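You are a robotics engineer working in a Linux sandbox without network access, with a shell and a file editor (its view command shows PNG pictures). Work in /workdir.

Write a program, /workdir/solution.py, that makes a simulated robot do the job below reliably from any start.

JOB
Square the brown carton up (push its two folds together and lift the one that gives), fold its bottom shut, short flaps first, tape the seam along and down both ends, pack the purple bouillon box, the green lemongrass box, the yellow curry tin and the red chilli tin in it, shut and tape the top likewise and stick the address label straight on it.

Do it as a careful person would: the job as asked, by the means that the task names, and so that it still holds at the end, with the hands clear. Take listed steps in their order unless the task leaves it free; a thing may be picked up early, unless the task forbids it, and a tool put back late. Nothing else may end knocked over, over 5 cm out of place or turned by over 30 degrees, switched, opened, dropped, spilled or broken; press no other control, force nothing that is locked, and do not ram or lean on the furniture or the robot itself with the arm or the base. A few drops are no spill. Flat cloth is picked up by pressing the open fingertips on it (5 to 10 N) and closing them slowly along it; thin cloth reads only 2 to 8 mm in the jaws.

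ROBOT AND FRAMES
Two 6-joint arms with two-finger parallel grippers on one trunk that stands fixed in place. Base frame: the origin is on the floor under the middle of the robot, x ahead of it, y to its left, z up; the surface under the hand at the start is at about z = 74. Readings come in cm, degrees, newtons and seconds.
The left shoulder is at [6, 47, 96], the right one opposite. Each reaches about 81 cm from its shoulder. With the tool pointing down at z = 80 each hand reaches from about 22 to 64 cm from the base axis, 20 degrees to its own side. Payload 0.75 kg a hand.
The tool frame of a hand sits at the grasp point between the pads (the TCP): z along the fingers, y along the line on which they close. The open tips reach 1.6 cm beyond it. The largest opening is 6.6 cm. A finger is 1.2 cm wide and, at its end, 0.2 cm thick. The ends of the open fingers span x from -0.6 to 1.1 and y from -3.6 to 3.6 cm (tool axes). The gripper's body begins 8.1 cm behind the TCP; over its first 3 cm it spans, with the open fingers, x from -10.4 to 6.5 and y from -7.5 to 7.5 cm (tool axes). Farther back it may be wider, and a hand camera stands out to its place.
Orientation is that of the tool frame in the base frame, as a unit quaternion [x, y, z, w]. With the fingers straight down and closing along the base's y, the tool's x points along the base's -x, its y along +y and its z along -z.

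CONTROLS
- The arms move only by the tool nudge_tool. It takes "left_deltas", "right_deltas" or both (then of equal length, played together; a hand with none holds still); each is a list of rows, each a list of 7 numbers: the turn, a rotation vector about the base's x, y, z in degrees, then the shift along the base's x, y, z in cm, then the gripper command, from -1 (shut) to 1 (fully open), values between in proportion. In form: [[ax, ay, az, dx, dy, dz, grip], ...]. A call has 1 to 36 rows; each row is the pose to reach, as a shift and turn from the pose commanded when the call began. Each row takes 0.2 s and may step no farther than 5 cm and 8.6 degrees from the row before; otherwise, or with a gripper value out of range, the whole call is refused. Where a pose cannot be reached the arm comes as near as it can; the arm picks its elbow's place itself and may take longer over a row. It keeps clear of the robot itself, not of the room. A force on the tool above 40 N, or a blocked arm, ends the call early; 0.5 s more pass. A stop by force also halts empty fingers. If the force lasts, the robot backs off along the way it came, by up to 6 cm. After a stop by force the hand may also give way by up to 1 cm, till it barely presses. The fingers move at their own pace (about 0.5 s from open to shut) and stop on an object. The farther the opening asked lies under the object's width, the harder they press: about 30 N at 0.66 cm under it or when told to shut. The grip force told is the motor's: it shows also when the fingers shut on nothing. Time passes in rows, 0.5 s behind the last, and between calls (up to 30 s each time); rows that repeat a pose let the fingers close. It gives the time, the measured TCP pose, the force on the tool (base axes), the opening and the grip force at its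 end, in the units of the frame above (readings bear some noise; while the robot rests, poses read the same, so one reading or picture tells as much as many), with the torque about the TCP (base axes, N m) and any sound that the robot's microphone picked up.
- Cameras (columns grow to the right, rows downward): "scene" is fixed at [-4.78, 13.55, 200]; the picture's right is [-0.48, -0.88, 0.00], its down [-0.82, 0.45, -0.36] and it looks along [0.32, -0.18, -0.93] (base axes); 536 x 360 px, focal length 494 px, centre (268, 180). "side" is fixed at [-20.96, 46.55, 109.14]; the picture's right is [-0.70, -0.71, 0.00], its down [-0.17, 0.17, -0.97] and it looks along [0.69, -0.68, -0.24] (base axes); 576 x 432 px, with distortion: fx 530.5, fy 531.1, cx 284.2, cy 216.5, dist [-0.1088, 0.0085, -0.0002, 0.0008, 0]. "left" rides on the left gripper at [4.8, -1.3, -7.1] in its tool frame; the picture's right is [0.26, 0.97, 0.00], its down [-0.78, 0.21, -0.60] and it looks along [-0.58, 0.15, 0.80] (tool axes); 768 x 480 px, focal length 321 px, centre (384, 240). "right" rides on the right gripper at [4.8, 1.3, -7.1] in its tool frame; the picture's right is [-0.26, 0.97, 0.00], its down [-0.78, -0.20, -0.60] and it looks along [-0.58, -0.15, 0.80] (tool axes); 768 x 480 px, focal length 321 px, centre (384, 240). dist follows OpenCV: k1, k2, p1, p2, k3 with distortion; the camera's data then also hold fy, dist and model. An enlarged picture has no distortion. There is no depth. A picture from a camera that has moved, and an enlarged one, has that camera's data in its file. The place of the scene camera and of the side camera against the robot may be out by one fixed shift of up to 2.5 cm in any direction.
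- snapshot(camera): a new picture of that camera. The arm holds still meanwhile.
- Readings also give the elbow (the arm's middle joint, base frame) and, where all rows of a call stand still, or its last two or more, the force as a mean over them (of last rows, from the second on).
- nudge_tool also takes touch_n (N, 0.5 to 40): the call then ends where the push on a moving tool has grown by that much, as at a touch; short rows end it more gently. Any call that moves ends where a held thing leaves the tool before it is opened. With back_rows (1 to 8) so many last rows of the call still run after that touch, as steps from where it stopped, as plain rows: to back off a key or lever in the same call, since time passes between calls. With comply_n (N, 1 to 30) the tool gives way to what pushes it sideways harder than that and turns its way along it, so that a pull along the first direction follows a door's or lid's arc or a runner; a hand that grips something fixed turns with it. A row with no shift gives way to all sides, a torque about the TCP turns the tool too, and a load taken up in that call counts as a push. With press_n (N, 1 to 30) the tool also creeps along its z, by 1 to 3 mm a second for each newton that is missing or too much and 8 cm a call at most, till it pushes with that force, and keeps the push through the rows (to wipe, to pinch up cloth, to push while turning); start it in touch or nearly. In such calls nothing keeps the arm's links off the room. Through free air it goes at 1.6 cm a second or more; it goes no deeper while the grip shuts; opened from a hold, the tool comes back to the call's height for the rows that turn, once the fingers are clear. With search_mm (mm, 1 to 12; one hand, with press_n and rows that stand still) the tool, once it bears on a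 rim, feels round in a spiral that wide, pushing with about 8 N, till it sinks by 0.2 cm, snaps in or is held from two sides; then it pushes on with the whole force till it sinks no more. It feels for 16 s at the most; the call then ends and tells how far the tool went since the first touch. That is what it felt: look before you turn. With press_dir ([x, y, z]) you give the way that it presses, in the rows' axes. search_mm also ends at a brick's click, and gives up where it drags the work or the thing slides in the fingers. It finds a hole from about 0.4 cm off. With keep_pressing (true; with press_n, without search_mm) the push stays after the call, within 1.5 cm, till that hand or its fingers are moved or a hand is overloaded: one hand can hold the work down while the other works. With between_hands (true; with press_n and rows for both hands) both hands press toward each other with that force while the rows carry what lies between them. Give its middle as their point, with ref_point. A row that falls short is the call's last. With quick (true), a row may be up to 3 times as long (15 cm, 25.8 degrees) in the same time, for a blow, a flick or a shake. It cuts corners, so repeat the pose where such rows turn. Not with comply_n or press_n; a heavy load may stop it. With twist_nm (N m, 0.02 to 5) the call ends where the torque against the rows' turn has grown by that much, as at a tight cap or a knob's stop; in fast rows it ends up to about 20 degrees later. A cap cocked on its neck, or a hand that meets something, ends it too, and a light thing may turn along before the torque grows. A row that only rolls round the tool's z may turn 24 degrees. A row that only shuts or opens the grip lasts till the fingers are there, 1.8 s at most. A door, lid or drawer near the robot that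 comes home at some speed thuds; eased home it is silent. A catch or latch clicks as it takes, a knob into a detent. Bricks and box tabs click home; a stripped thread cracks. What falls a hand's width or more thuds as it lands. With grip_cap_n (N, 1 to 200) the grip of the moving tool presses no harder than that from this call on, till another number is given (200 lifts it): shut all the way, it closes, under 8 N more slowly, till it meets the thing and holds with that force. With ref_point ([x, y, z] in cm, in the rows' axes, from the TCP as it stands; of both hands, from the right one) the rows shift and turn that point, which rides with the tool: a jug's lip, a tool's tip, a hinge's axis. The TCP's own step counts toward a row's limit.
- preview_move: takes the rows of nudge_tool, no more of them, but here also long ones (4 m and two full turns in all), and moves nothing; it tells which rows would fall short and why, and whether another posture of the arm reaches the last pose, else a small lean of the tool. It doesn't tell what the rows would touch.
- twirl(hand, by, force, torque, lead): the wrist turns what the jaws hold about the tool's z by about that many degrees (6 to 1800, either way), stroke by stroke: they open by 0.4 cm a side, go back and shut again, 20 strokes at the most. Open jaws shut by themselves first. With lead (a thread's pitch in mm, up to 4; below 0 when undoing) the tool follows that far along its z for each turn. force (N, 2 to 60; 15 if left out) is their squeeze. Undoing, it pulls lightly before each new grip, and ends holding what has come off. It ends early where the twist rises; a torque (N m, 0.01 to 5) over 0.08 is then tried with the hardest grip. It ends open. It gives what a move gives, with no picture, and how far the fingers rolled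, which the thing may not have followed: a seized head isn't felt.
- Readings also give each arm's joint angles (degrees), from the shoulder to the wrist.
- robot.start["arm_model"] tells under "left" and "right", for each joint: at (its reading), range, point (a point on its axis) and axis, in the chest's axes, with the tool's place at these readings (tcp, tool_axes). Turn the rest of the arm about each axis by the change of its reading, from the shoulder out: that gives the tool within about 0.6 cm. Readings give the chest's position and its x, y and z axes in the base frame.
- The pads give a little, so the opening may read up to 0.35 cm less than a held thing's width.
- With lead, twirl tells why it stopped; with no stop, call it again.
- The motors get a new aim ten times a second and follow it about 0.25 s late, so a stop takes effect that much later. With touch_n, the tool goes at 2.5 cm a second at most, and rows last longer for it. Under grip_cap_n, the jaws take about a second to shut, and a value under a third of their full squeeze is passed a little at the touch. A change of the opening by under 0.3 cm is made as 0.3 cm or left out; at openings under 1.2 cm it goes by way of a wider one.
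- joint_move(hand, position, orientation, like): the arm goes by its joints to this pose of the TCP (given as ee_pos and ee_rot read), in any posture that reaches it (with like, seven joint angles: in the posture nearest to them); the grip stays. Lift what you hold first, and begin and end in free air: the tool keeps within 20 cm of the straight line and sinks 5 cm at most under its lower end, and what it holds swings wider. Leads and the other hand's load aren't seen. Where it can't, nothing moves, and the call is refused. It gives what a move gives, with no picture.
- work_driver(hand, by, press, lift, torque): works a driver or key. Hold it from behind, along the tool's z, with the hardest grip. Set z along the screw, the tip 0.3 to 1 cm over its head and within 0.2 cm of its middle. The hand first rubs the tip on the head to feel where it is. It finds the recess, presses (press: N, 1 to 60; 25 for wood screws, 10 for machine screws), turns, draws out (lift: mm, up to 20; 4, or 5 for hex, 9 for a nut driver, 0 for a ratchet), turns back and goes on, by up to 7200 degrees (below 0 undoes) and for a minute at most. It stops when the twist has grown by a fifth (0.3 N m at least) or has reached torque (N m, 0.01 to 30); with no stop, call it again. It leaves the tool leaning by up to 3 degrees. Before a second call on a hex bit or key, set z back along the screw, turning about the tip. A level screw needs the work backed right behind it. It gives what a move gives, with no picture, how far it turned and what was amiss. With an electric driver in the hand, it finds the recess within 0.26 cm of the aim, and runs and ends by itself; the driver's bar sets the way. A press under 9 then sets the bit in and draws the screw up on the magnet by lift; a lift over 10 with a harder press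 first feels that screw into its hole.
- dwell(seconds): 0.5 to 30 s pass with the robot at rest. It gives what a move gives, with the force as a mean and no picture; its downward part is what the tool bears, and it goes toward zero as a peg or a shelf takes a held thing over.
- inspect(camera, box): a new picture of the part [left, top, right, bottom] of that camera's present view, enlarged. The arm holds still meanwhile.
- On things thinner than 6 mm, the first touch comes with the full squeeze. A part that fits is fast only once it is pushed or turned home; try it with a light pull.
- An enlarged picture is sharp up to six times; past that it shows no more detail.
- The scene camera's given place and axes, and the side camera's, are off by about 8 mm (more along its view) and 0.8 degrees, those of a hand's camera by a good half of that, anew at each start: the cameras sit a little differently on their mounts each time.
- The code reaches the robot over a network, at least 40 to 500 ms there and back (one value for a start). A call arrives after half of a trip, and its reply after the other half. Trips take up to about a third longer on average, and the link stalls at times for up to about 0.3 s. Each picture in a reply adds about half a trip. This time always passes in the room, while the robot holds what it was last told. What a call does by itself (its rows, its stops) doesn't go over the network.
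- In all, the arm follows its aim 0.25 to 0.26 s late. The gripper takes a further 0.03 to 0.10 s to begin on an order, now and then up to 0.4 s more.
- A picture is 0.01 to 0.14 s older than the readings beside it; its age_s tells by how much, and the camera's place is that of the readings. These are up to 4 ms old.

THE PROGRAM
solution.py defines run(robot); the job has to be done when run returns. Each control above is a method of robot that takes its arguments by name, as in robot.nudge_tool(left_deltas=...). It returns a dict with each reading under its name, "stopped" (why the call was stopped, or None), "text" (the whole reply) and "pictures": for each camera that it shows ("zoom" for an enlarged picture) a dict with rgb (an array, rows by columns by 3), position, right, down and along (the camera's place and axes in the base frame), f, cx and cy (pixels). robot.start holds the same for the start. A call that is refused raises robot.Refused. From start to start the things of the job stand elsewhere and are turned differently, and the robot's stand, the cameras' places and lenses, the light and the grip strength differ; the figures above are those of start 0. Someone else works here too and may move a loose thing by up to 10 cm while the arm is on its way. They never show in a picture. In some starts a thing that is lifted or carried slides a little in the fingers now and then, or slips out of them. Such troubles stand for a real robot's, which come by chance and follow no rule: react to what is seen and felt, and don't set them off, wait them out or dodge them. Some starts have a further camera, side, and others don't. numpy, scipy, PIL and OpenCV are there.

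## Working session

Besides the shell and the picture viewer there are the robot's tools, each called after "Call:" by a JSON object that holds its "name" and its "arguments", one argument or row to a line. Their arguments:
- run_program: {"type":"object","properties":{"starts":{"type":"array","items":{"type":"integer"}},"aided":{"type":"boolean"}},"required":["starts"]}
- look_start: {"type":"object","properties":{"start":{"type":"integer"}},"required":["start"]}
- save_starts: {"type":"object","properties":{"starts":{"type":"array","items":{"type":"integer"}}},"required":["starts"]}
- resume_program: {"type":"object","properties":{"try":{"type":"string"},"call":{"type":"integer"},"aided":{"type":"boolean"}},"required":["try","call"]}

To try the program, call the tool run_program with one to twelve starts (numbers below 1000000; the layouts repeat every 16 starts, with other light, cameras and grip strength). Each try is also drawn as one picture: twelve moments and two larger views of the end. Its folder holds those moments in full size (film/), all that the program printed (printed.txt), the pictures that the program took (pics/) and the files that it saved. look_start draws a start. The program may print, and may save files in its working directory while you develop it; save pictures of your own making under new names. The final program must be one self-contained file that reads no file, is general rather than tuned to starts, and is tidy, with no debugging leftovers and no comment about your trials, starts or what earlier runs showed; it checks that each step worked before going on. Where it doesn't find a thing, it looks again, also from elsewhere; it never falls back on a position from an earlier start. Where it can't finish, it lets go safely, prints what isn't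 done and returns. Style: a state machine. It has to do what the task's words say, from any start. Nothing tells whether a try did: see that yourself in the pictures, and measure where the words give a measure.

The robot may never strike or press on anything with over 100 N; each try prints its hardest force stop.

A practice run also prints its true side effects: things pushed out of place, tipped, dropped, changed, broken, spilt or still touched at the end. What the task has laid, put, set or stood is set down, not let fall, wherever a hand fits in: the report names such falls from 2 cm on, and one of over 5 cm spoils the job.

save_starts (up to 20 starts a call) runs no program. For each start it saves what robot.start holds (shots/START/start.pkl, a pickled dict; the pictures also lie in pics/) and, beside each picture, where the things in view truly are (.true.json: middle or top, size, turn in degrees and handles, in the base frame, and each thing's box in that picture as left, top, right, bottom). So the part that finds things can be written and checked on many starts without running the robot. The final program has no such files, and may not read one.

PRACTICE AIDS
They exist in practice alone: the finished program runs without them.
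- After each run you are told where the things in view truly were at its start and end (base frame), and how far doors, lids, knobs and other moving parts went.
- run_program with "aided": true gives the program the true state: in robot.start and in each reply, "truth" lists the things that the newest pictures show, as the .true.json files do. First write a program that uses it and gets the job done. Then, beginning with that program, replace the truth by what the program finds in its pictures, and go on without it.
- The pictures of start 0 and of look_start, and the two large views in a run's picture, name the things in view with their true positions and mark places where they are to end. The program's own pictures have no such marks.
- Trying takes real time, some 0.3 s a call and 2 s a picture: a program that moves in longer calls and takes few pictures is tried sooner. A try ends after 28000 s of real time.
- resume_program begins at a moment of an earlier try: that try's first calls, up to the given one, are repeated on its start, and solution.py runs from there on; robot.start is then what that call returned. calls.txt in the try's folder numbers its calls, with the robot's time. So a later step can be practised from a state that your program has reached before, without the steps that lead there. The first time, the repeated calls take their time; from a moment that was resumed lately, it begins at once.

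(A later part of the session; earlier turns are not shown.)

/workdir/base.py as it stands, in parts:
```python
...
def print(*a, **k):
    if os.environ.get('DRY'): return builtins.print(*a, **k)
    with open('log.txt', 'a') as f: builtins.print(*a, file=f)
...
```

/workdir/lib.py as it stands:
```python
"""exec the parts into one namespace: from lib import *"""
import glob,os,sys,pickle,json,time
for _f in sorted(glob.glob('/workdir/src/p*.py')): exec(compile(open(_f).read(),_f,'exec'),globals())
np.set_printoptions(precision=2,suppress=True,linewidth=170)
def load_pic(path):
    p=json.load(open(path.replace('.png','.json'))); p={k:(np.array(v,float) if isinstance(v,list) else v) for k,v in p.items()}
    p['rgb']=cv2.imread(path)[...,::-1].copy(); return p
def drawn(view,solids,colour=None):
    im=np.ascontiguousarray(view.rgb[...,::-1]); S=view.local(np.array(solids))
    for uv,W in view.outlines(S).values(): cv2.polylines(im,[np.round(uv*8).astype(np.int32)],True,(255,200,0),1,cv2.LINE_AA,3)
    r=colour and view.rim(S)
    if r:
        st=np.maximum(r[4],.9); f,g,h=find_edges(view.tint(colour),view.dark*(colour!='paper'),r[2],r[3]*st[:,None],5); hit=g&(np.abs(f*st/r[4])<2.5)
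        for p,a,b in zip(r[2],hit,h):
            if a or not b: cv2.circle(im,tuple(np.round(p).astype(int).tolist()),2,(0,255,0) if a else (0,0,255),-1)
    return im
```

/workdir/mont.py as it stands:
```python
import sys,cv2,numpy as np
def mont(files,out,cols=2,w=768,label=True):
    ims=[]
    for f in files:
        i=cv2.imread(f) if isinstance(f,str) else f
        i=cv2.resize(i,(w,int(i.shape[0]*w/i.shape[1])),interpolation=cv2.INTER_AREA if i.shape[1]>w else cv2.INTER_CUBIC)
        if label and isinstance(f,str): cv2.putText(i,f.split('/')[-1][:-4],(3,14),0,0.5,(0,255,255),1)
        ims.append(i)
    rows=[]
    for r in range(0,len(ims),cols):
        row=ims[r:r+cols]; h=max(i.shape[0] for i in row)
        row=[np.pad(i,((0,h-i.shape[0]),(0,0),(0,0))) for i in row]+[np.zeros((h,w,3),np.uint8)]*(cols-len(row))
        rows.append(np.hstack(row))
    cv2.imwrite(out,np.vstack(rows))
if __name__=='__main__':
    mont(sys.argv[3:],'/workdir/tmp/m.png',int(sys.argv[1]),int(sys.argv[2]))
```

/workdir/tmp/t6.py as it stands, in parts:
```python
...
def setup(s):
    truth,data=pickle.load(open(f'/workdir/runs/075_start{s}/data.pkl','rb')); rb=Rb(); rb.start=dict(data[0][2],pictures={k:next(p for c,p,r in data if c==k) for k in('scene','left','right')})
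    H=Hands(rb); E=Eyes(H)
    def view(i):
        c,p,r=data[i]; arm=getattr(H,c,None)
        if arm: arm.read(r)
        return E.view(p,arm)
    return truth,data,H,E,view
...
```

```bash
cd /workdir; sed -n '/def gun_pose/,/^def [a-z_]*(/p' base.py | head -40; grep -n "^def \|^class \|    def " base.py | head -100
```

```text
def gun_pose(nose, travel, lean):
    """gun hanging nose down, handle leaning toward the travel direction by lean degrees"""
    gx = -Z * np.cos(np.radians(lean)) - travel * np.sin(np.radians(lean)); gz = np.cross(travel, -Z) * 1.0
    gz = np.cross(-Z, -travel); R = np.column_stack([gx, np.cross(gz, gx), gz])
    return pose(R, nose - R @ ROLLER)

def settle(H, n=2, tol=0.12, axes=None, gain=0.8, **want):
7:def print(*a, **k):
10:def V(*a): return np.array(a, float)
11:def unit(v):
13:def turn(axis, deg):
16:def rotvec(R): return np.degrees(Rot.from_matrix(R).as_rotvec())
17:def from_rotvec(v): return Rot.from_rotvec(np.radians(v)).as_matrix()
18:def pose(R=None, p=(0, 0, 0)):
22:def inv(T): return pose(T[:3, :3].T, -T[:3, :3].T @ T[:3, 3])
23:def at(T, p): return np.asarray(p, float) @ T[:3, :3].T + T[:3, 3]
24:def shifted(T, d):
26:def about(point, axis, deg):
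28:def aim(z, y=None, x=None):
33:def heading(deg): return V(np.cos(np.radians(deg)), np.sin(np.radians(deg)), 0)
34:def blend(A, B, t):
36:def gap(A, B): return np.linalg.norm(A[:3, 3] - B[:3, 3]), np.linalg.norm(rotvec(B[:3, :3] @ A[:3, :3].T))
41:def sgn(side): return 1.0 if side == 'left' else -1.0
42:def shoulder(side): return V(6, 47 * sgn(side), 96)
43:def fk(side, q, links=False):
52:def ik(side, T):
71:def margin(q): return min((q - LIM[:, 0]).min(), (LIM[:, 1] - q).min())
73:def arm_angles(side, T):
79:def saved_state(t, pos=None):
90:class Hands:
91:    def __init__(self, robot):
106:    def keep(self):
109:    def take(self, r):
113:    def tcp(self, s): return pose(Rot.from_quat(self.r[s + '_ee_rot']).as_matrix(), self.r[s + '_ee_pos'])
114:    def q(self, s): return np.delete(np.array(self.r[s + '_joint angles'], float), 2)
115:    def force(self, s): return np.array(self.r[s + '_wrist_force'], float)
116:    def width(self, s): return self.r[s + '_grip_width']
117:    def call(self, name, **k):
120:    def lead(self, s, path):
129:    def learn(self, s, before):
136:    def play(self, paths, grips=None, free=True, again=2, **opt):
164:    def move(self, left=None, right=None, cm=3.0, deg=6.5, gl=None, gr=None, hold=0, **opt):
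179:    def swing(self, s, T, q=None):
189:    def snap(self, cam): return self.call('snapshot', camera=cam)['pictures'][cam]
190:    def zoom(self, cam, box): return self.call('inspect', camera=cam, box=[int(v) for v in box])['pictures']['zoom']
191:    def show(self, tag='', which='lr'):
194:def project(pic, P):
201:def ray(pic, uv):
204:def on_level(pic, uv, z):
206:def zoom_at(H, cam, P, size):
213:def look_pose(side, eye, target, up=Z):
221:def box_points(x, y, z, n=3):
223:def hand_points(side, w):
233:def tip_pose(R, p, off=(0, 0, TIP)): return pose(R, np.asarray(p) - R @ np.asarray(off, float))
234:def best_q(side, T):
237:def carton_truth(H, tag=''):
244:def tilt(d, t): return unit(unit(d) * np.sin(np.radians(t)) - Z * np.cos(np.radians(t)))
245:def feel(H, s, d, most, step=0.35, lag=0.45):
254:def follow(side, poses, q=None):
266:def dense(poses, cm=2.0, deg=6.0):
272:def check(side, poses, tag=''):
277:def frame(H):
279:def load_pic(path):
283:def rectify(pic, origin, a, b, ra, rb, k):
288:def gridded(im, ra, rb, k, step=2):
297:def gun_true(H):
302:def gun_pose(nose, travel, lean):
308:def settle(H, n=2, tol=0.12, axes=None, gain=0.8, **want):
315:def wall_angle(H):
319:def sind(a): return np.sin(np.radians(a))
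320:def cosd(a): return np.cos(np.radians(a))
321:def radial(side, p): return unit((np.asarray(p, float) - shoulder(side)) * (1, 1, 0))
322:def start_q(side, poses):
326:def enter(H, side, path, direct=True):
333:def other(side): return 'left' if side == 'right' else 'right'
334:def block(R, centre, size): return inv(pose(R, centre)), np.asarray(size, float) / 2
335:def distance(blocks, P):
343:def body(side, q, w):
352:def room(H, side, q, skip=(), peer=None):
357:def route(H, side, a, b, want=3.0):
361:    def clear(p, q, cp, cq):
380:def goto(H, side, path):
386:def glide(H, side, q, depth=2):
```

```bash
cd /workdir && for r in 060 061 066 073 074; do echo "=== $r"; cat runs/${r}_start*/solution.py | head -70; done 2>&1 | cut -c1-330; sed -n '213,220p;277,300p' base.py; cat solution.py
```

```text
=== 060
import sys; sys.path.insert(0,'/workdir')
from steps import *
def run(robot):
    H=Hands(robot); fetch_gun(H); nose(H,'hang'); o,u,v=box_frame(H); top=18.05
    N=lambda s,z,lean=0: gun_pose(o+u*s+Z*(top+z),-u,lean)@H.memo['K']
    check('right',[H.tcp('right'),N(17,-2,-5),N(10,-4,-10),N(11,1,0),N(-13,1,0),N(-14,-4,0)])
    H.move(right=N(17,-2,-5),cm=2.5,deg=4,hold=2,free=False); nose(H,'near')
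    settle(H,right=N(15.5,-4.5,-10),n=2); nose(H,'ready'); off=H.aim['right'][:3,3]-H.tcp('right')[:3,3]
    for s in (12.3,10.3):
        H.move(right=shifted(N(s,-4.5,-10),off),cm=1,hold=2,free=False); H.show(s); print(H.r['text'][-200:])
    nose(H,'pressed')
    H.move(right=[shifted(N(10.3,-2,-10),off),shifted(N(10.3,0.3,-10),off)],cm=0.6,hold=1,free=False); nose(H,'corner')
    H.move(right=[shifted(N(8,0.5,0),off),shifted(N(4,0.5,0),off)],cm=0.6,hold=1,free=False); nose(H,'top'); H.snap('left')
    H.move(right=shifted(N(3,4,0),off),cm=0.6,hold=1,free=False); nose(H,'lift'); H.snap('left'); print(H.r['text'])
=== 061
import sys; sys.path.insert(0,'/workdir')
from steps import *
def run(robot):
    H=Hands(robot); o,u,v=box_frame(H); top=18.05
    N=lambda s,z,lean=0: gun_pose(o+u*s+v*0.4+Z*(top+z),-u,lean)@H.memo['K']
    check('right',[H.tcp('right'),N(3,1),N(-13,1,0),N(-14,-4,0),N(-14,-4,40)])
    H.move(right=N(3,0.5),cm=1,hold=1,free=False); nose(H,'press')
    H.move(right=N(1,0.5),cm=0.6,hold=1,free=False); H.snap('left')
    H.move(left=shifted(H.aim['left'],Z*7),cm=1.5,hold=1,free=False); H.show('L up'); carton_truth(H); H.snap('left')
    eye=o-u*22+v*20+Z*26; P=look_pose('left',eye,o-u*10+Z*16,up=-Z)
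    H.move(left=[shifted(H.aim['left'],-u*6+v*8),P]); H.snap('left')
    H.move(right=N(-9.5,0.5),cm=1,hold=1,free=False); nose(H,'end'); H.snap('left')
    H.move(right=N(-13,1.2),cm=0.6,hold=1,free=False); nose(H,'past'); H.snap('left')
    H.move(right=N(-14.5,1.5),cm=0.6,hold=1,free=False); H.show('past'); carton_truth(H); print(H.r['text'][:1500])
=== 066
import sys; sys.path.insert(0,'/workdir')
from steps import *
def run(robot):
    H=Hands(robot); o,u,v=box_frame(H); top=18.05
    N=lambda s,z,lean=0: gun_pose(o+u*s+v*0.4+Z*(top+z),-u,lean)@H.memo['K']
    RL=aim(tilt(unit(-v+0.45*u),52),x=-Z); B=lambda z,s=5.8: tip_pose(RL,o-u*4+v*s+Z*(top+z))
    check('left',[H.tcp('left'),B(4,10),B(-3)])
    H.move(left=[B(4,12),B(2)],gl=-1); H.move(left=B(-3.5,6.8),cm=1,hold=1,free=False); H.show('brace'); carton_truth(H)
    H.move(right=[N(-9.7-l/52*0.5,0.9,l) for l in (13,26,39,52)],deg=4,cm=2,hold=1,free=False); nose(H,'lean'); H.snap('left')
    for ws in (((-12.8,1.2,52),(-13,0,52)),((-10.3,-0.8,52),),((-9.8,-2,52),),((-9.3,-3.3,52),),((-9.3,-3.6,40),),((-9.3,-3.6,30),),((-9.3,-3.6,22),),((-16,-2,25),)):
        r=H.move(right=[N(*w) for w in ws],cm=0.7,deg=3,hold=1,free=False); print([l for l in r['text'].split('\n') if not l.startswith(('left','right','chest','time'))]); nose(H,f'{ws[-1]}'); H.snap('left')
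    H.move(right=N(-20,6,25),cm=2,hold=1,free=False)
    H.move(left=[B(4,8),B(4,14),look_pose('left',o-u*22+v*16+Z*20,o-u*11+Z*21,up=-Z)],gl=1); H.snap('left')
=== 073
import sys; sys.path.insert(0,'/workdir')
from steps import *
def lab(H,tag): H.snap('scene'); H.show(tag,'l'); print('   ',H.truth.get('address label'))
def run(robot):
    H=Hands(robot); tall(H,18.5); H.snap('scene'); g=H.truth['address label']; c=V(*g['centre']); a=heading(g['yaw']+90); b=np.cross(Z,a); E=c-a*5.7
    zoom_at(H,'scene',c,22)
    P=lambda s,pitch=25,x=1: tip_pose(aim(tilt(a,90-pitch),x=b*x),E+a*s)
    H.move(gl=1); T=look_pose('left',E-a*13+b*8+Z*7,E+a*2); goto(H,'left',[T]); H.snap('left')
    goto(H,'left',[shifted(P(-4),Z*3),P(-4),P(1.2)]); H.move(left=P(-3),gl=G(3.5),hold=1); H.snap('left')
    H.move(left=P(1.3),cm=1,hold=1); H.snap('left'); H.move(gl=-1,hold=1,free=False); H.snap('left'); lab(H,'shut')
    H.move(left=shifted(P(-2),Z*1.5),cm=0.7,hold=1,free=False); lab(H,'pull')
    H.move(left=shifted(P(-6),Z*6),cm=1,hold=1,free=False); lab(H,'pull'); H.snap('left')
    H.move(left=shifted(P(-8),Z*15),cm=2,hold=1,free=False); lab(H,'up'); H.snap('left'); zoom_at(H,'scene',E-a*3+Z*15,25)
=== 074
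import sys; sys.path.insert(0,'/workdir')
from steps import *
def lab(H,tag):
    H.snap('scene'); H.show(tag); g=H.truth.get('address label'); o,u,v=box_frame(H)
    print('   ',g and (np.array([u,v,Z])@(V(*g['centre'])-o),g['yaw'],g['tilt'],g['foot_top_z'])); carton_truth(H)
def run(robot):
    H=Hands(robot); tall(H,18.5); H.snap('scene'); o,u,v=box_frame(H); top=o+Z*18.05+v*3
    L=lambda s,z,pitch=25: tip_pose(aim(tilt(u,90-pitch),x=v),top+u*s+Z*z)
    R=lambda s,z,t=0: tip_pose(aim(tilt(unit(v-u),25),x=-v),top+u*s+v*t+Z*z)
    path=[L(-2.5,11),L(-2.5,6.3),L(-3.5,4),L(-4.4,0.6)]
    check('left',[H.aim['left']]+path); H.move(gr=-1); goto(H,'right',[R(9,9),R(3,0),R(-4,0)])
    HELD['left']=box_points((-4,4),(-3,3),(2,12)); goto(H,'left',path); H.move(left=path[0],hold=1); lab(H,'over'); zoom_at(H,'scene',top,30)
    H.move(left=path[1:],cm=0.8,hold=1,free=False); lab(H,'down'); H.snap('right')
    H.move(right=[R(3.8,3),R(3.8,-0.6)],cm=1.5,hold=1,free=False); lab(H,'press'); H.move(right=[R(3.8,1.5),R(0,1.5),R(0,-0.6)],cm=1.5,hold=1,free=False)
    H.move(gl=G(0.8),hold=1,free=False); H.move(left=L(-8,1.2),cm=0.5,hold=1,free=False); lab(H,'out'); H.snap('left')
    H.move(left=L(-14,6),hold=1); H.move(right=[R(-4.5,-0.6)],cm=0.7,hold=1,free=False); H.move(right=[R(-4.5,3),R(12,10,-10)]); lab(H,'done'); zoom_at(H,'scene',top,30)
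def look_pose(side, eye, target, up=Z):
    """tool pose whose camera sits at eye and looks at target; tool x leans toward up"""
    s = sgn(side)
    al = unit(V(-0.58, 0.15 * s, 0.80)); c = V(4.8, -1.3 * s, -7.1)
    R = aim(np.asarray(target) - eye, x=up) @ aim(al, x=X).T
    return pose(R, eye - R @ c)

TABLE, TIP = 74.0, 1.6
def frame(H):
    c = H.truth['brown carton']; u = heading(c['yaw']); return V(*c['centre'][:2], TABLE), u, np.cross(Z, u)
def load_pic(path):
    import json
    p = json.load(open(path.replace('.png', '.json'))); p = {k: (np.array(v, float) if isinstance(v, list) else v) for k, v in p.items()}
    p['rgb'] = cv2.imread(path)[..., ::-1].copy(); return p
def rectify(pic, origin, a, b, ra, rb, k):
    """picture of the plane origin + s*a + t*b; columns follow a, rows follow b"""
    s, t = np.meshgrid(np.arange(ra[0], ra[1], 1 / k), np.arange(rb[0], rb[1], 1 / k))
    uv = project(pic, origin + s[..., None] * a + t[..., None] * b).astype(np.float32)
    return cv2.remap(pic['rgb'], uv[..., 0], uv[..., 1], cv2.INTER_LINEAR)
def gridded(im, ra, rb, k, step=2):
    im = np.ascontiguousarray(im[..., ::-1])
    for s in range(int(np.ceil(ra[0] / step)) * step, int(ra[1]), step):
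        for t in range(int(np.ceil(rb[0] / step)) * step, int(rb[1]), step):
            cv2.circle(im, (int((s - ra[0]) * k), int((t - rb[0]) * k)), 1, (0, 255, 0), -1)
        cv2.putText(im, str(s), (int((s - ra[0]) * k) - 6, 12), 0, 0.4, (255, 0, 0))
    for t in range(int(np.ceil(rb[0] / step)) * step, int(rb[1]), step): cv2.putText(im, str(t), (0, int((t - rb[0]) * k) + 4), 0, 0.4, (255, 0, 0))
    return im
ROLLER = V(14.15, -5.05, 0)
def gun_true(H):
    """gun pose from truth, assuming its g_z stays level or near: from centre, handle point"""
    g = H.truth['red tape gun']; t = np.radians(g['tilt'])
    gx = heading(g['yaw']) * np.cos(t) - Z * np.sin(t); gy = heading(g['yaw'] + 90)
import sys; sys.path.insert(0,'/workdir')
from steps import *
PARK=V(-40,-25,120,0,50,0)
def run(robot):
    H=Hands(robot); data=[]; H.things['low']=[block(np.eye(3),(50,0,78),(70,200,12))]
    def keep(cam,pic): data.append((cam,pic,{k:v for k,v in H.r.items() if k not in('pictures','text')}))
    for s in SIDES: glide(H,s,PARK)
    keep('scene',H.snap('scene')); o,u,v=frame(H); c=o+u*7.5; truth=dict(H.truth)
    keep('zoom',zoom_at(H,'scene',c,62)); keep('zoom',zoom_at(H,'scene',V(42,12,76),62)); keep('zoom',zoom_at(H,'scene',V(50,-40,76),50))
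    rng=np.random.default_rng(1)
    for s in SIDES:
        qs=[]
        while len(qs)<22:
            eye=c+V(rng.uniform(-24,14),rng.uniform(-25,25)+8*sgn(s),rng.uniform(22,38))
            T=look_pose(s,eye,c+V(*rng.normal(0,4,2),0),heading(rng.uniform(0,360))+Z*rng.uniform(-.3,.5))
            ok=[q for q in ik(s,T) if margin(q)>8 and abs(q[4])>14 and abs(q[3])<120 and room(H,s,q)>3]
            if ok: qs.append(ok[0])
        while qs:
            q=qs.pop(int(np.argmin([np.abs(q-H.q(s)).sum() for q in qs])))
            try:
                for x in route(H,s,H.q(s),q): glide(H,s,x)
                H.call('dwell',seconds=0.5); keep(s,H.snap(s))
            except (robot.Refused,RuntimeError) as e: print(e)
        for x in route(H,s,H.q(s),PARK): glide(H,s,x)
    if not H.dry: pickle.dump((truth,data),open('data.pkl','wb'))
```

View /workdir/tmp/layouts.png

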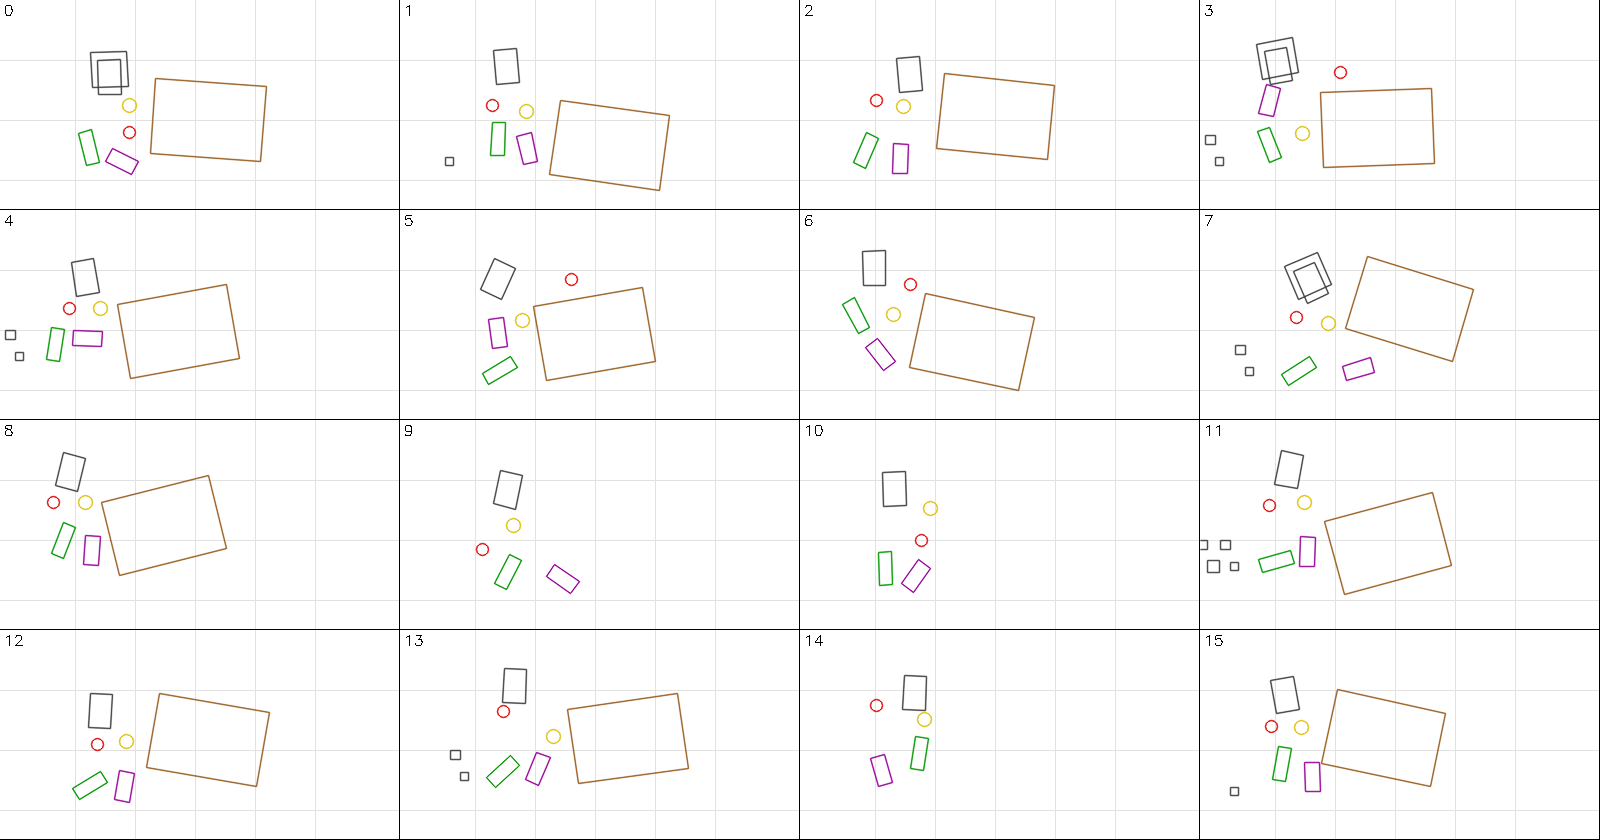

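View /workdir/start0/pics/000_scene.png

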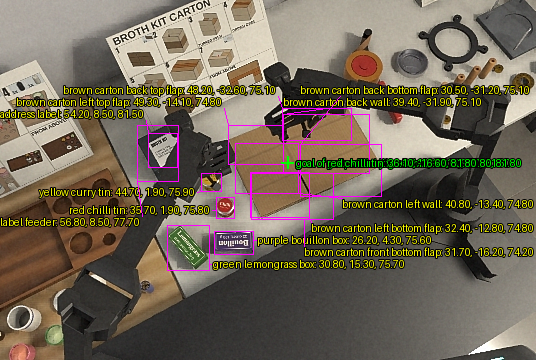

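```bash
cd /workdir && cat > tmp/t9.py <<'E'
from t6 import *
ims=[]
for s in (19,20,24,31):
    truth,data,H,E,view=setup(s)
    v=view(2); ims.append(v.rgb[...,::-1])
    print(s,v.size,{k:(t['centre'],t['yaw']) for k,t in truth.items() if 'carton' not in k})
cv2.imwrite('tmp/m.png',np.vstack([np.hstack(ims[:2]),np.hstack(ims[2:])]))
E
python3 tmp/t9.py; ls runs/060_start24/pics runs/066_start24/pics runs/068_start24/pics| head -80
```

```text
19 [536. 360.] {'purple bouillon box': ([46.4, 21.8, 75.6], 165.0), 'green lemongrass box': ([31.7, 21.8, 75.7], -159.0), 'yellow curry tin': ([35.4, 10.9, 75.9], 41.0), 'red chilli tin': ([56.0, -1.8, 75.8], 156.0), 'address label': ([58.0, 18.8, 81.5], -80.0), 'wooden leg': ([36.1, -58.2, 78.0], -90.0), 'thumb nut': ([29.1, -56.3, 74.6], -90.0), 'snuffer lid': ([27.1, -75.4, 75.1], -90.0), 'broth cup lid': ([33.4, 58.0, 75.4], -90.0)}
20 [536. 360.] {'purple bouillon box': ([37.1, 15.9, 75.6], -93.0), 'green lemongrass box': ([35.2, 26.6, 75.7], -9.0), 'yellow curry tin': ([47.3, 11.6, 75.9], 154.0), 'red chilli tin': ([47.1, 21.9, 75.8], 43.0), 'address label': ([57.5, 16.6, 81.5], -80.0), 'wooden leg': ([41.1, -58.2, 78.0], -90.0), 'green dip pot': ([31.2, 62.2, 75.8], -90.0), 'thumb nut': ([34.1, -61.9, 74.6], -90.0), 'snuffer lid': ([32.1, -75.4, 75.1], -90.0), 'broth cup lid': ([38.4, 58.0, 75.4], -90.0)}
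24 [536. 360.] {'purple bouillon box': ([36.5, 14.4, 75.6], 177.0), 'green lemongrass box': ([39.8, 23.9, 75.7], 159.0), 'yellow curry tin': ([52.4, 16.5, 75.9], -108.0), 'red chilli tin': ([52.5, 27.1, 75.8], 156.0), 'address label': ([62.8, 21.5, 81.5], -105.0), 'green dip pot': ([36.2, 67.2, 75.8], -90.0), 'wooden leg': ([46.1, -53.2, 78.0], -90.0), 'yellow dip pot': ([36.2, 58.5, 75.8], -90.0), 'broth cup lid': ([43.4, 63.0, 75.4], -90.0), 'thumb nut': ([39.1, -56.9, 74.6], -90.0), 'white salt shaker': ([43.4, 54.0, 76.8], -90.0), 'small sherry glass': ([36.2, 50.5, 76.8], -90.0)}
31 [536. 360.] {'purple bouillon box': ([31.0, 7.4, 75.6], 2.0), 'green lemongrass box': ([35.3, 17.6, 75.7], 170.0), 'yellow curry tin': ([47.6, 11.3, 75.9], 104.0), 'red chilli tin': ([47.9, 21.3, 75.8], 159.0), 'address label': ([58.3, 16.7, 81.5], -80.0), 'wooden leg': ([36.1, -80.0, 78.0], -90.0), 'thumb nut': ([29.1, -61.3, 74.6], -90.0), 'green dip pot': ([26.2, 57.2, 75.8], -90.0), 'snuffer lid': ([27.1, -80.4, 75.1], -90.0)}
runs/060_start24/pics:
087_scene.json
087_scene.png
095_scene.json
095_scene.png
097_scene.json
097_scene.png
100_scene.json
100_scene.png
103_scene.json
103_scene.png
105_scene.json
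105_scene.png
107_scene.json
107_scene.png
108_left.json
108_left.png
110_scene.json
110_scene.png
111_left.json
111_left.png

runs/066_start24/pics:
131_scene.json
131_scene.png
132_left.json
132_left.png
134_scene.json
134_scene.png
135_left.json
135_left.png
137_scene.json
137_scene.png
138_left.json
138_left.png
140_scene.json
140_scene.png
141_left.json
141_left.png
143_scene.json
143_scene.png
144_left.json
144_left.png
146_scene.json
146_scene.png
147_left.json
147_left.png
149_scene.json
149_scene.png
150_left.json
150_left.png
152_scene.json
152_scene.png
153_left.json
153_left.png
155_scene.json
155_scene.png
156_left.json
156_left.png
159_left.json
159_left.png

runs/068_start24/pics:
166_scene.json
166_scene.png
168_scene.json
168_scene.png
170_scene.json
170_scene.png
173_scene.json
173_scene.png
```

View /workdir/tmp/m.png

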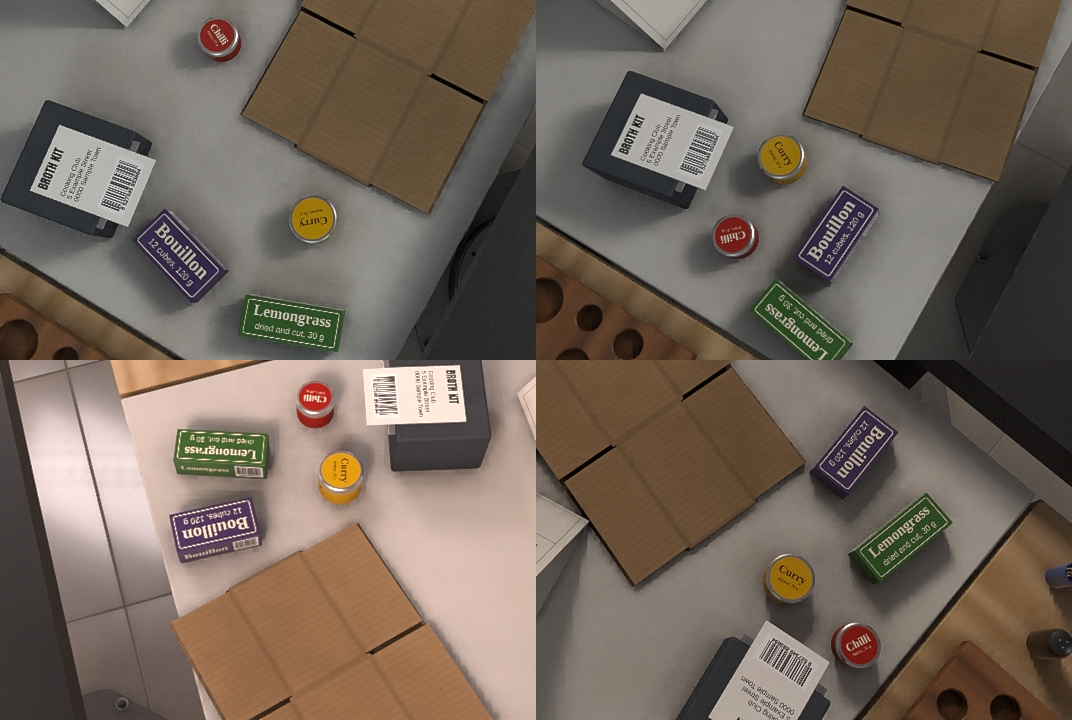

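```bash
cd /workdir && ls runs/060_start24 runs/060_start24/film; cat runs/060_start24/log.txt | cut -c1-260 | head -60; python3 mont.py 3 620 runs/060_start24/pics/087_scene.png runs/060_start24/pics/095_scene.png runs/060_start24/pics/108_left.png runs/066_start24/pics/135_left.png runs/066_start24/pics/159_left.png runs/068_start24/pics/173_scene.png
```

```text
runs/060_start24:
calls.txt
film
film.png
log.txt
pics
printed.txt
solution.py
states.pkl

runs/060_start24/film:
00_132s.png
01_141s.png
02_143s.png
03_158s.png
04_162s.png
05_165s.png
06_168s.png
07_172s.png
08_175s.png
09_180s.png
10_183s.png
11_184s.png
gun [ 47.03 -39.35  77.  ] 12.0 19.56310150609587
[71] shut R p(46.9,-39.5,76.8) e(-0.1,-0.1,-0.2) F(2,0,2) w2.3
  check right  [(4, [11.0, 31.0, 104.0, 0.0, 44.0, 171.0], [9.0, 5.0, 91.0, 61.0, 47.0, -73.0])]
[73] hang L p(34.7,-11.9,93.6) e(0.3,-0.6,3.5) F(1,-2,20) w4.5 R p(55.0,-26.8,112.8) e(0.1,-0.1,-1.2) F(10,1,-2) w2.2
   nose hang uvz [16.22 10.48 15.4 ] gx [ 0.01  0.44 -0.9 ] K [-11.47  -1.91  -0.96] [ 0.8  -0.02 -0.6 ] []
[74] hang L p(34.7,-11.9,93.6) e(0.3,-0.6,3.5) F(1,-2,20) w4.5 R p(55.0,-26.8,112.8) e(0.1,-0.1,-1.2) F(10,1,-2) w2.2
    truth  C [34.8, -21.1, 86.4] yaw -37.0 tilt 89 bbf:90.3 fbf:89.2 ftf:13.7 lbf:90.1 lw:87.4 rbf:91.0
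  check right  [(37, [9.0, 6.0, 91.0, 59.0, 47.0, -72.0], [57.0, -2.0, 85.0, -2.0, 60.0, 5.0])]
   nose near uvz [16.64  0.08 15.54] gx [-0.1  -0.01 -0.99] K [-11.38  -1.75  -0.63] [ 0.8  -0.01 -0.6 ] []
[76] near L p(34.7,-11.9,93.6) e(0.4,-0.6,3.5) F(0,-2,20) w4.5 R p(58.3,-27.9,114.6) e(0.2,-0.1,-0.7) F(-13,-3,-12) w2.2
    truth  C [34.8, -21.1, 86.4] yaw -37.0 tilt 89 bbf:90.3 fbf:89.2 ftf:13.6 lbf:90.1 lw:87.4 rbf:91.0
   nose ready uvz [17.36 -0.33 13.24] gx [-0.1  -0.01 -0.99] K [-11.39  -1.78  -0.7 ] [ 0.81 -0.01 -0.59] []
[79] ready L p(34.7,-11.9,93.6) e(0.4,-0.6,3.5) F(-0,-2,19) w4.5 R p(58.6,-28.7,112.3) e(0.3,-0.0,-1.1) F(10,2,-2) w2.2
    truth  C [34.8, -21.1, 86.4] yaw -37.0 tilt 89 bbf:90.3 fbf:89.2 ftf:13.6 lbf:90.1 lw:87.4 rbf:91.0
[80] 12.3 L p(34.7,-11.9,93.6) e(0.4,-0.6,3.5) F(-1,-2,20) w4.5 R p(56.0,-26.9,111.9) e(0.2,-0.3,-1.3) F(16,2,1) w2.2
bow: [23.09, -43.6, 121.09]
right joints allow a turn about the tool's z of: [210.0, -140.0]
chest position: [-0.01, -0.0, 96.01]
chest axes: [[1.0, 0.0, 0.0001], [0.0, 1.0, 0.0], [-0.0001, 0.0, 1.0]]
[81] 10.3 L p(34.7,-11.9,93.6) e(0.4,-0.6,3.5) F(-0,-2,20) w4.5 R p(54.9,-26.7,112.1) e(0.7,-1.3,-1.1) F(16,-0,0) w2.2
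bow: [21.61, -43.6, 122.11]
right joints allow a turn about the tool's z of: [210.0, -140.0]
chest position: [-0.01, -0.0, 96.01]
chest axes: [[1.0, 0.0, 0.0001], [0.0, 1.0, 0.0], [-0.0001, 0.0, 1.0]]
   nose pressed uvz [12.48 -1.48 13.22] gx [-0.13 -0.03 -0.99] K [-11.42  -1.69  -0.62] [ 0.8  -0.04 -0.6 ] []
[82] pressed L p(34.7,-11.9,93.6) e(0.4,-0.6,3.5) F(-0,-2,20) w4.5 R p(54.9,-26.7,112.1) e(0.7,-1.3,-1.1) F(16,-0,0) w2.2
    truth  C [34.8, -21.1, 86.5] yaw -37.0 tilt 89 bbf:90.3 fbf:89.2 ftf:13.5 lbf:90.1 lw:87.4 rbf:91.0
   nose corner uvz [11.78 -0.77 18.54] gx [-0.15 -0.01 -0.99] K [-11.49  -1.63  -0.61] [ 0.81 -0.04 -0.59] []
[84] corner L p(34.7,-11.9,93.6) e(0.4,-0.6,3.5) F(0,-2,20) w4.5 R p(54.8,-26.6,117.4) e(0.5,-1.1,-0.6) F(-10,-4,-10) w2.2
    truth  C [34.8, -21.1, 86.5] yaw -37.0 tilt 89 bbf:90.3 fbf:89.2 ftf:13.2 lbf:90.1 lw:87.4 rbf:91.0
   nose top uvz [ 3.12 -0.47 19.08] gx [-0.03 -0.01 -1.  ] K [-11.41  -1.6   -0.68] [ 0.81 -0.02 -0.58] []
[86] top L p(34.8,-11.9,93.6) e(0.4,-0.5,3.5) F(0,-1,19) w4.5 R p(45.8,-19.2,118.5) e(0.1,-0.1,-0.7) F(10,5,3) w2.2
    truth  C [34.9, -21.1, 86.5] yaw -37.0 tilt 89 bbf:90.4 fbf:89.7 ftf:13.1 lbf:90.2 lw:87.4 rbf:91.0
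   nose lift uvz [ 2.59 -0.47 22.57] gx [-0.   -0.02 -1.  ] K [-11.42  -1.6   -0.64] [ 0.81 -0.03 -0.58] []
[89] lift L p(34.8,-11.9,93.6) e(0.4,-0.5,3.5) F(0,-0,19) w4.5 R p(45.1,-18.4,122.1) e(0.1,0.1,-0.6) F(-6,-4,-11) w2.2
    truth  C [34.9, -21.1, 86.5] yaw -37.0 tilt 89 bbf:90.3 fbf:89.6 ftf:13.0 lbf:90.2 lw:87.4 rbf:91.0
time_s: 183.2
left_ee_pos: [34.76, -11.86, 93.62]
left_ee_rot: [0.317, 0.854, -0.142, 0.386]
left_wrist_force: [0.0, -0.5, 18.7]
left_moment: [0.16, -0.28, 0.0]
left_grip_width: 4.5
left_grip_force: 0.1
left_joint angles: [70.6, 38.9, 0.0, 68.2, -40.4, 35.6, 55.4]
left_elbow: [13.8, 24.88, 115.61]
right_ee_pos: [45.07, -18.39, 122.11]
right_ee_rot: [-0.419, 0.858, 0.148, 0.258]
right_wrist_force: [-6.4, -4.3, -11.1]
right_moment: [0.23, -0.06, 0.02]
right_grip_width: 2.16
right_grip_force: 32.6
right_joint angles: [30.5, 10.9, 0.0, 50.8, 14.1, 86.5, -18.4]
right_elbow: [15.88, -41.19, 124.3]
right joints allow a turn about the tool's z of: [190.0, -150.0]
chest position: [-0.02, -0.0, 96.01]
chest axes: [[1.0, 0.0, 0.0002], [0.0, 1.0, 0.0], [-0.0002, 0.0, 1.0]]
```

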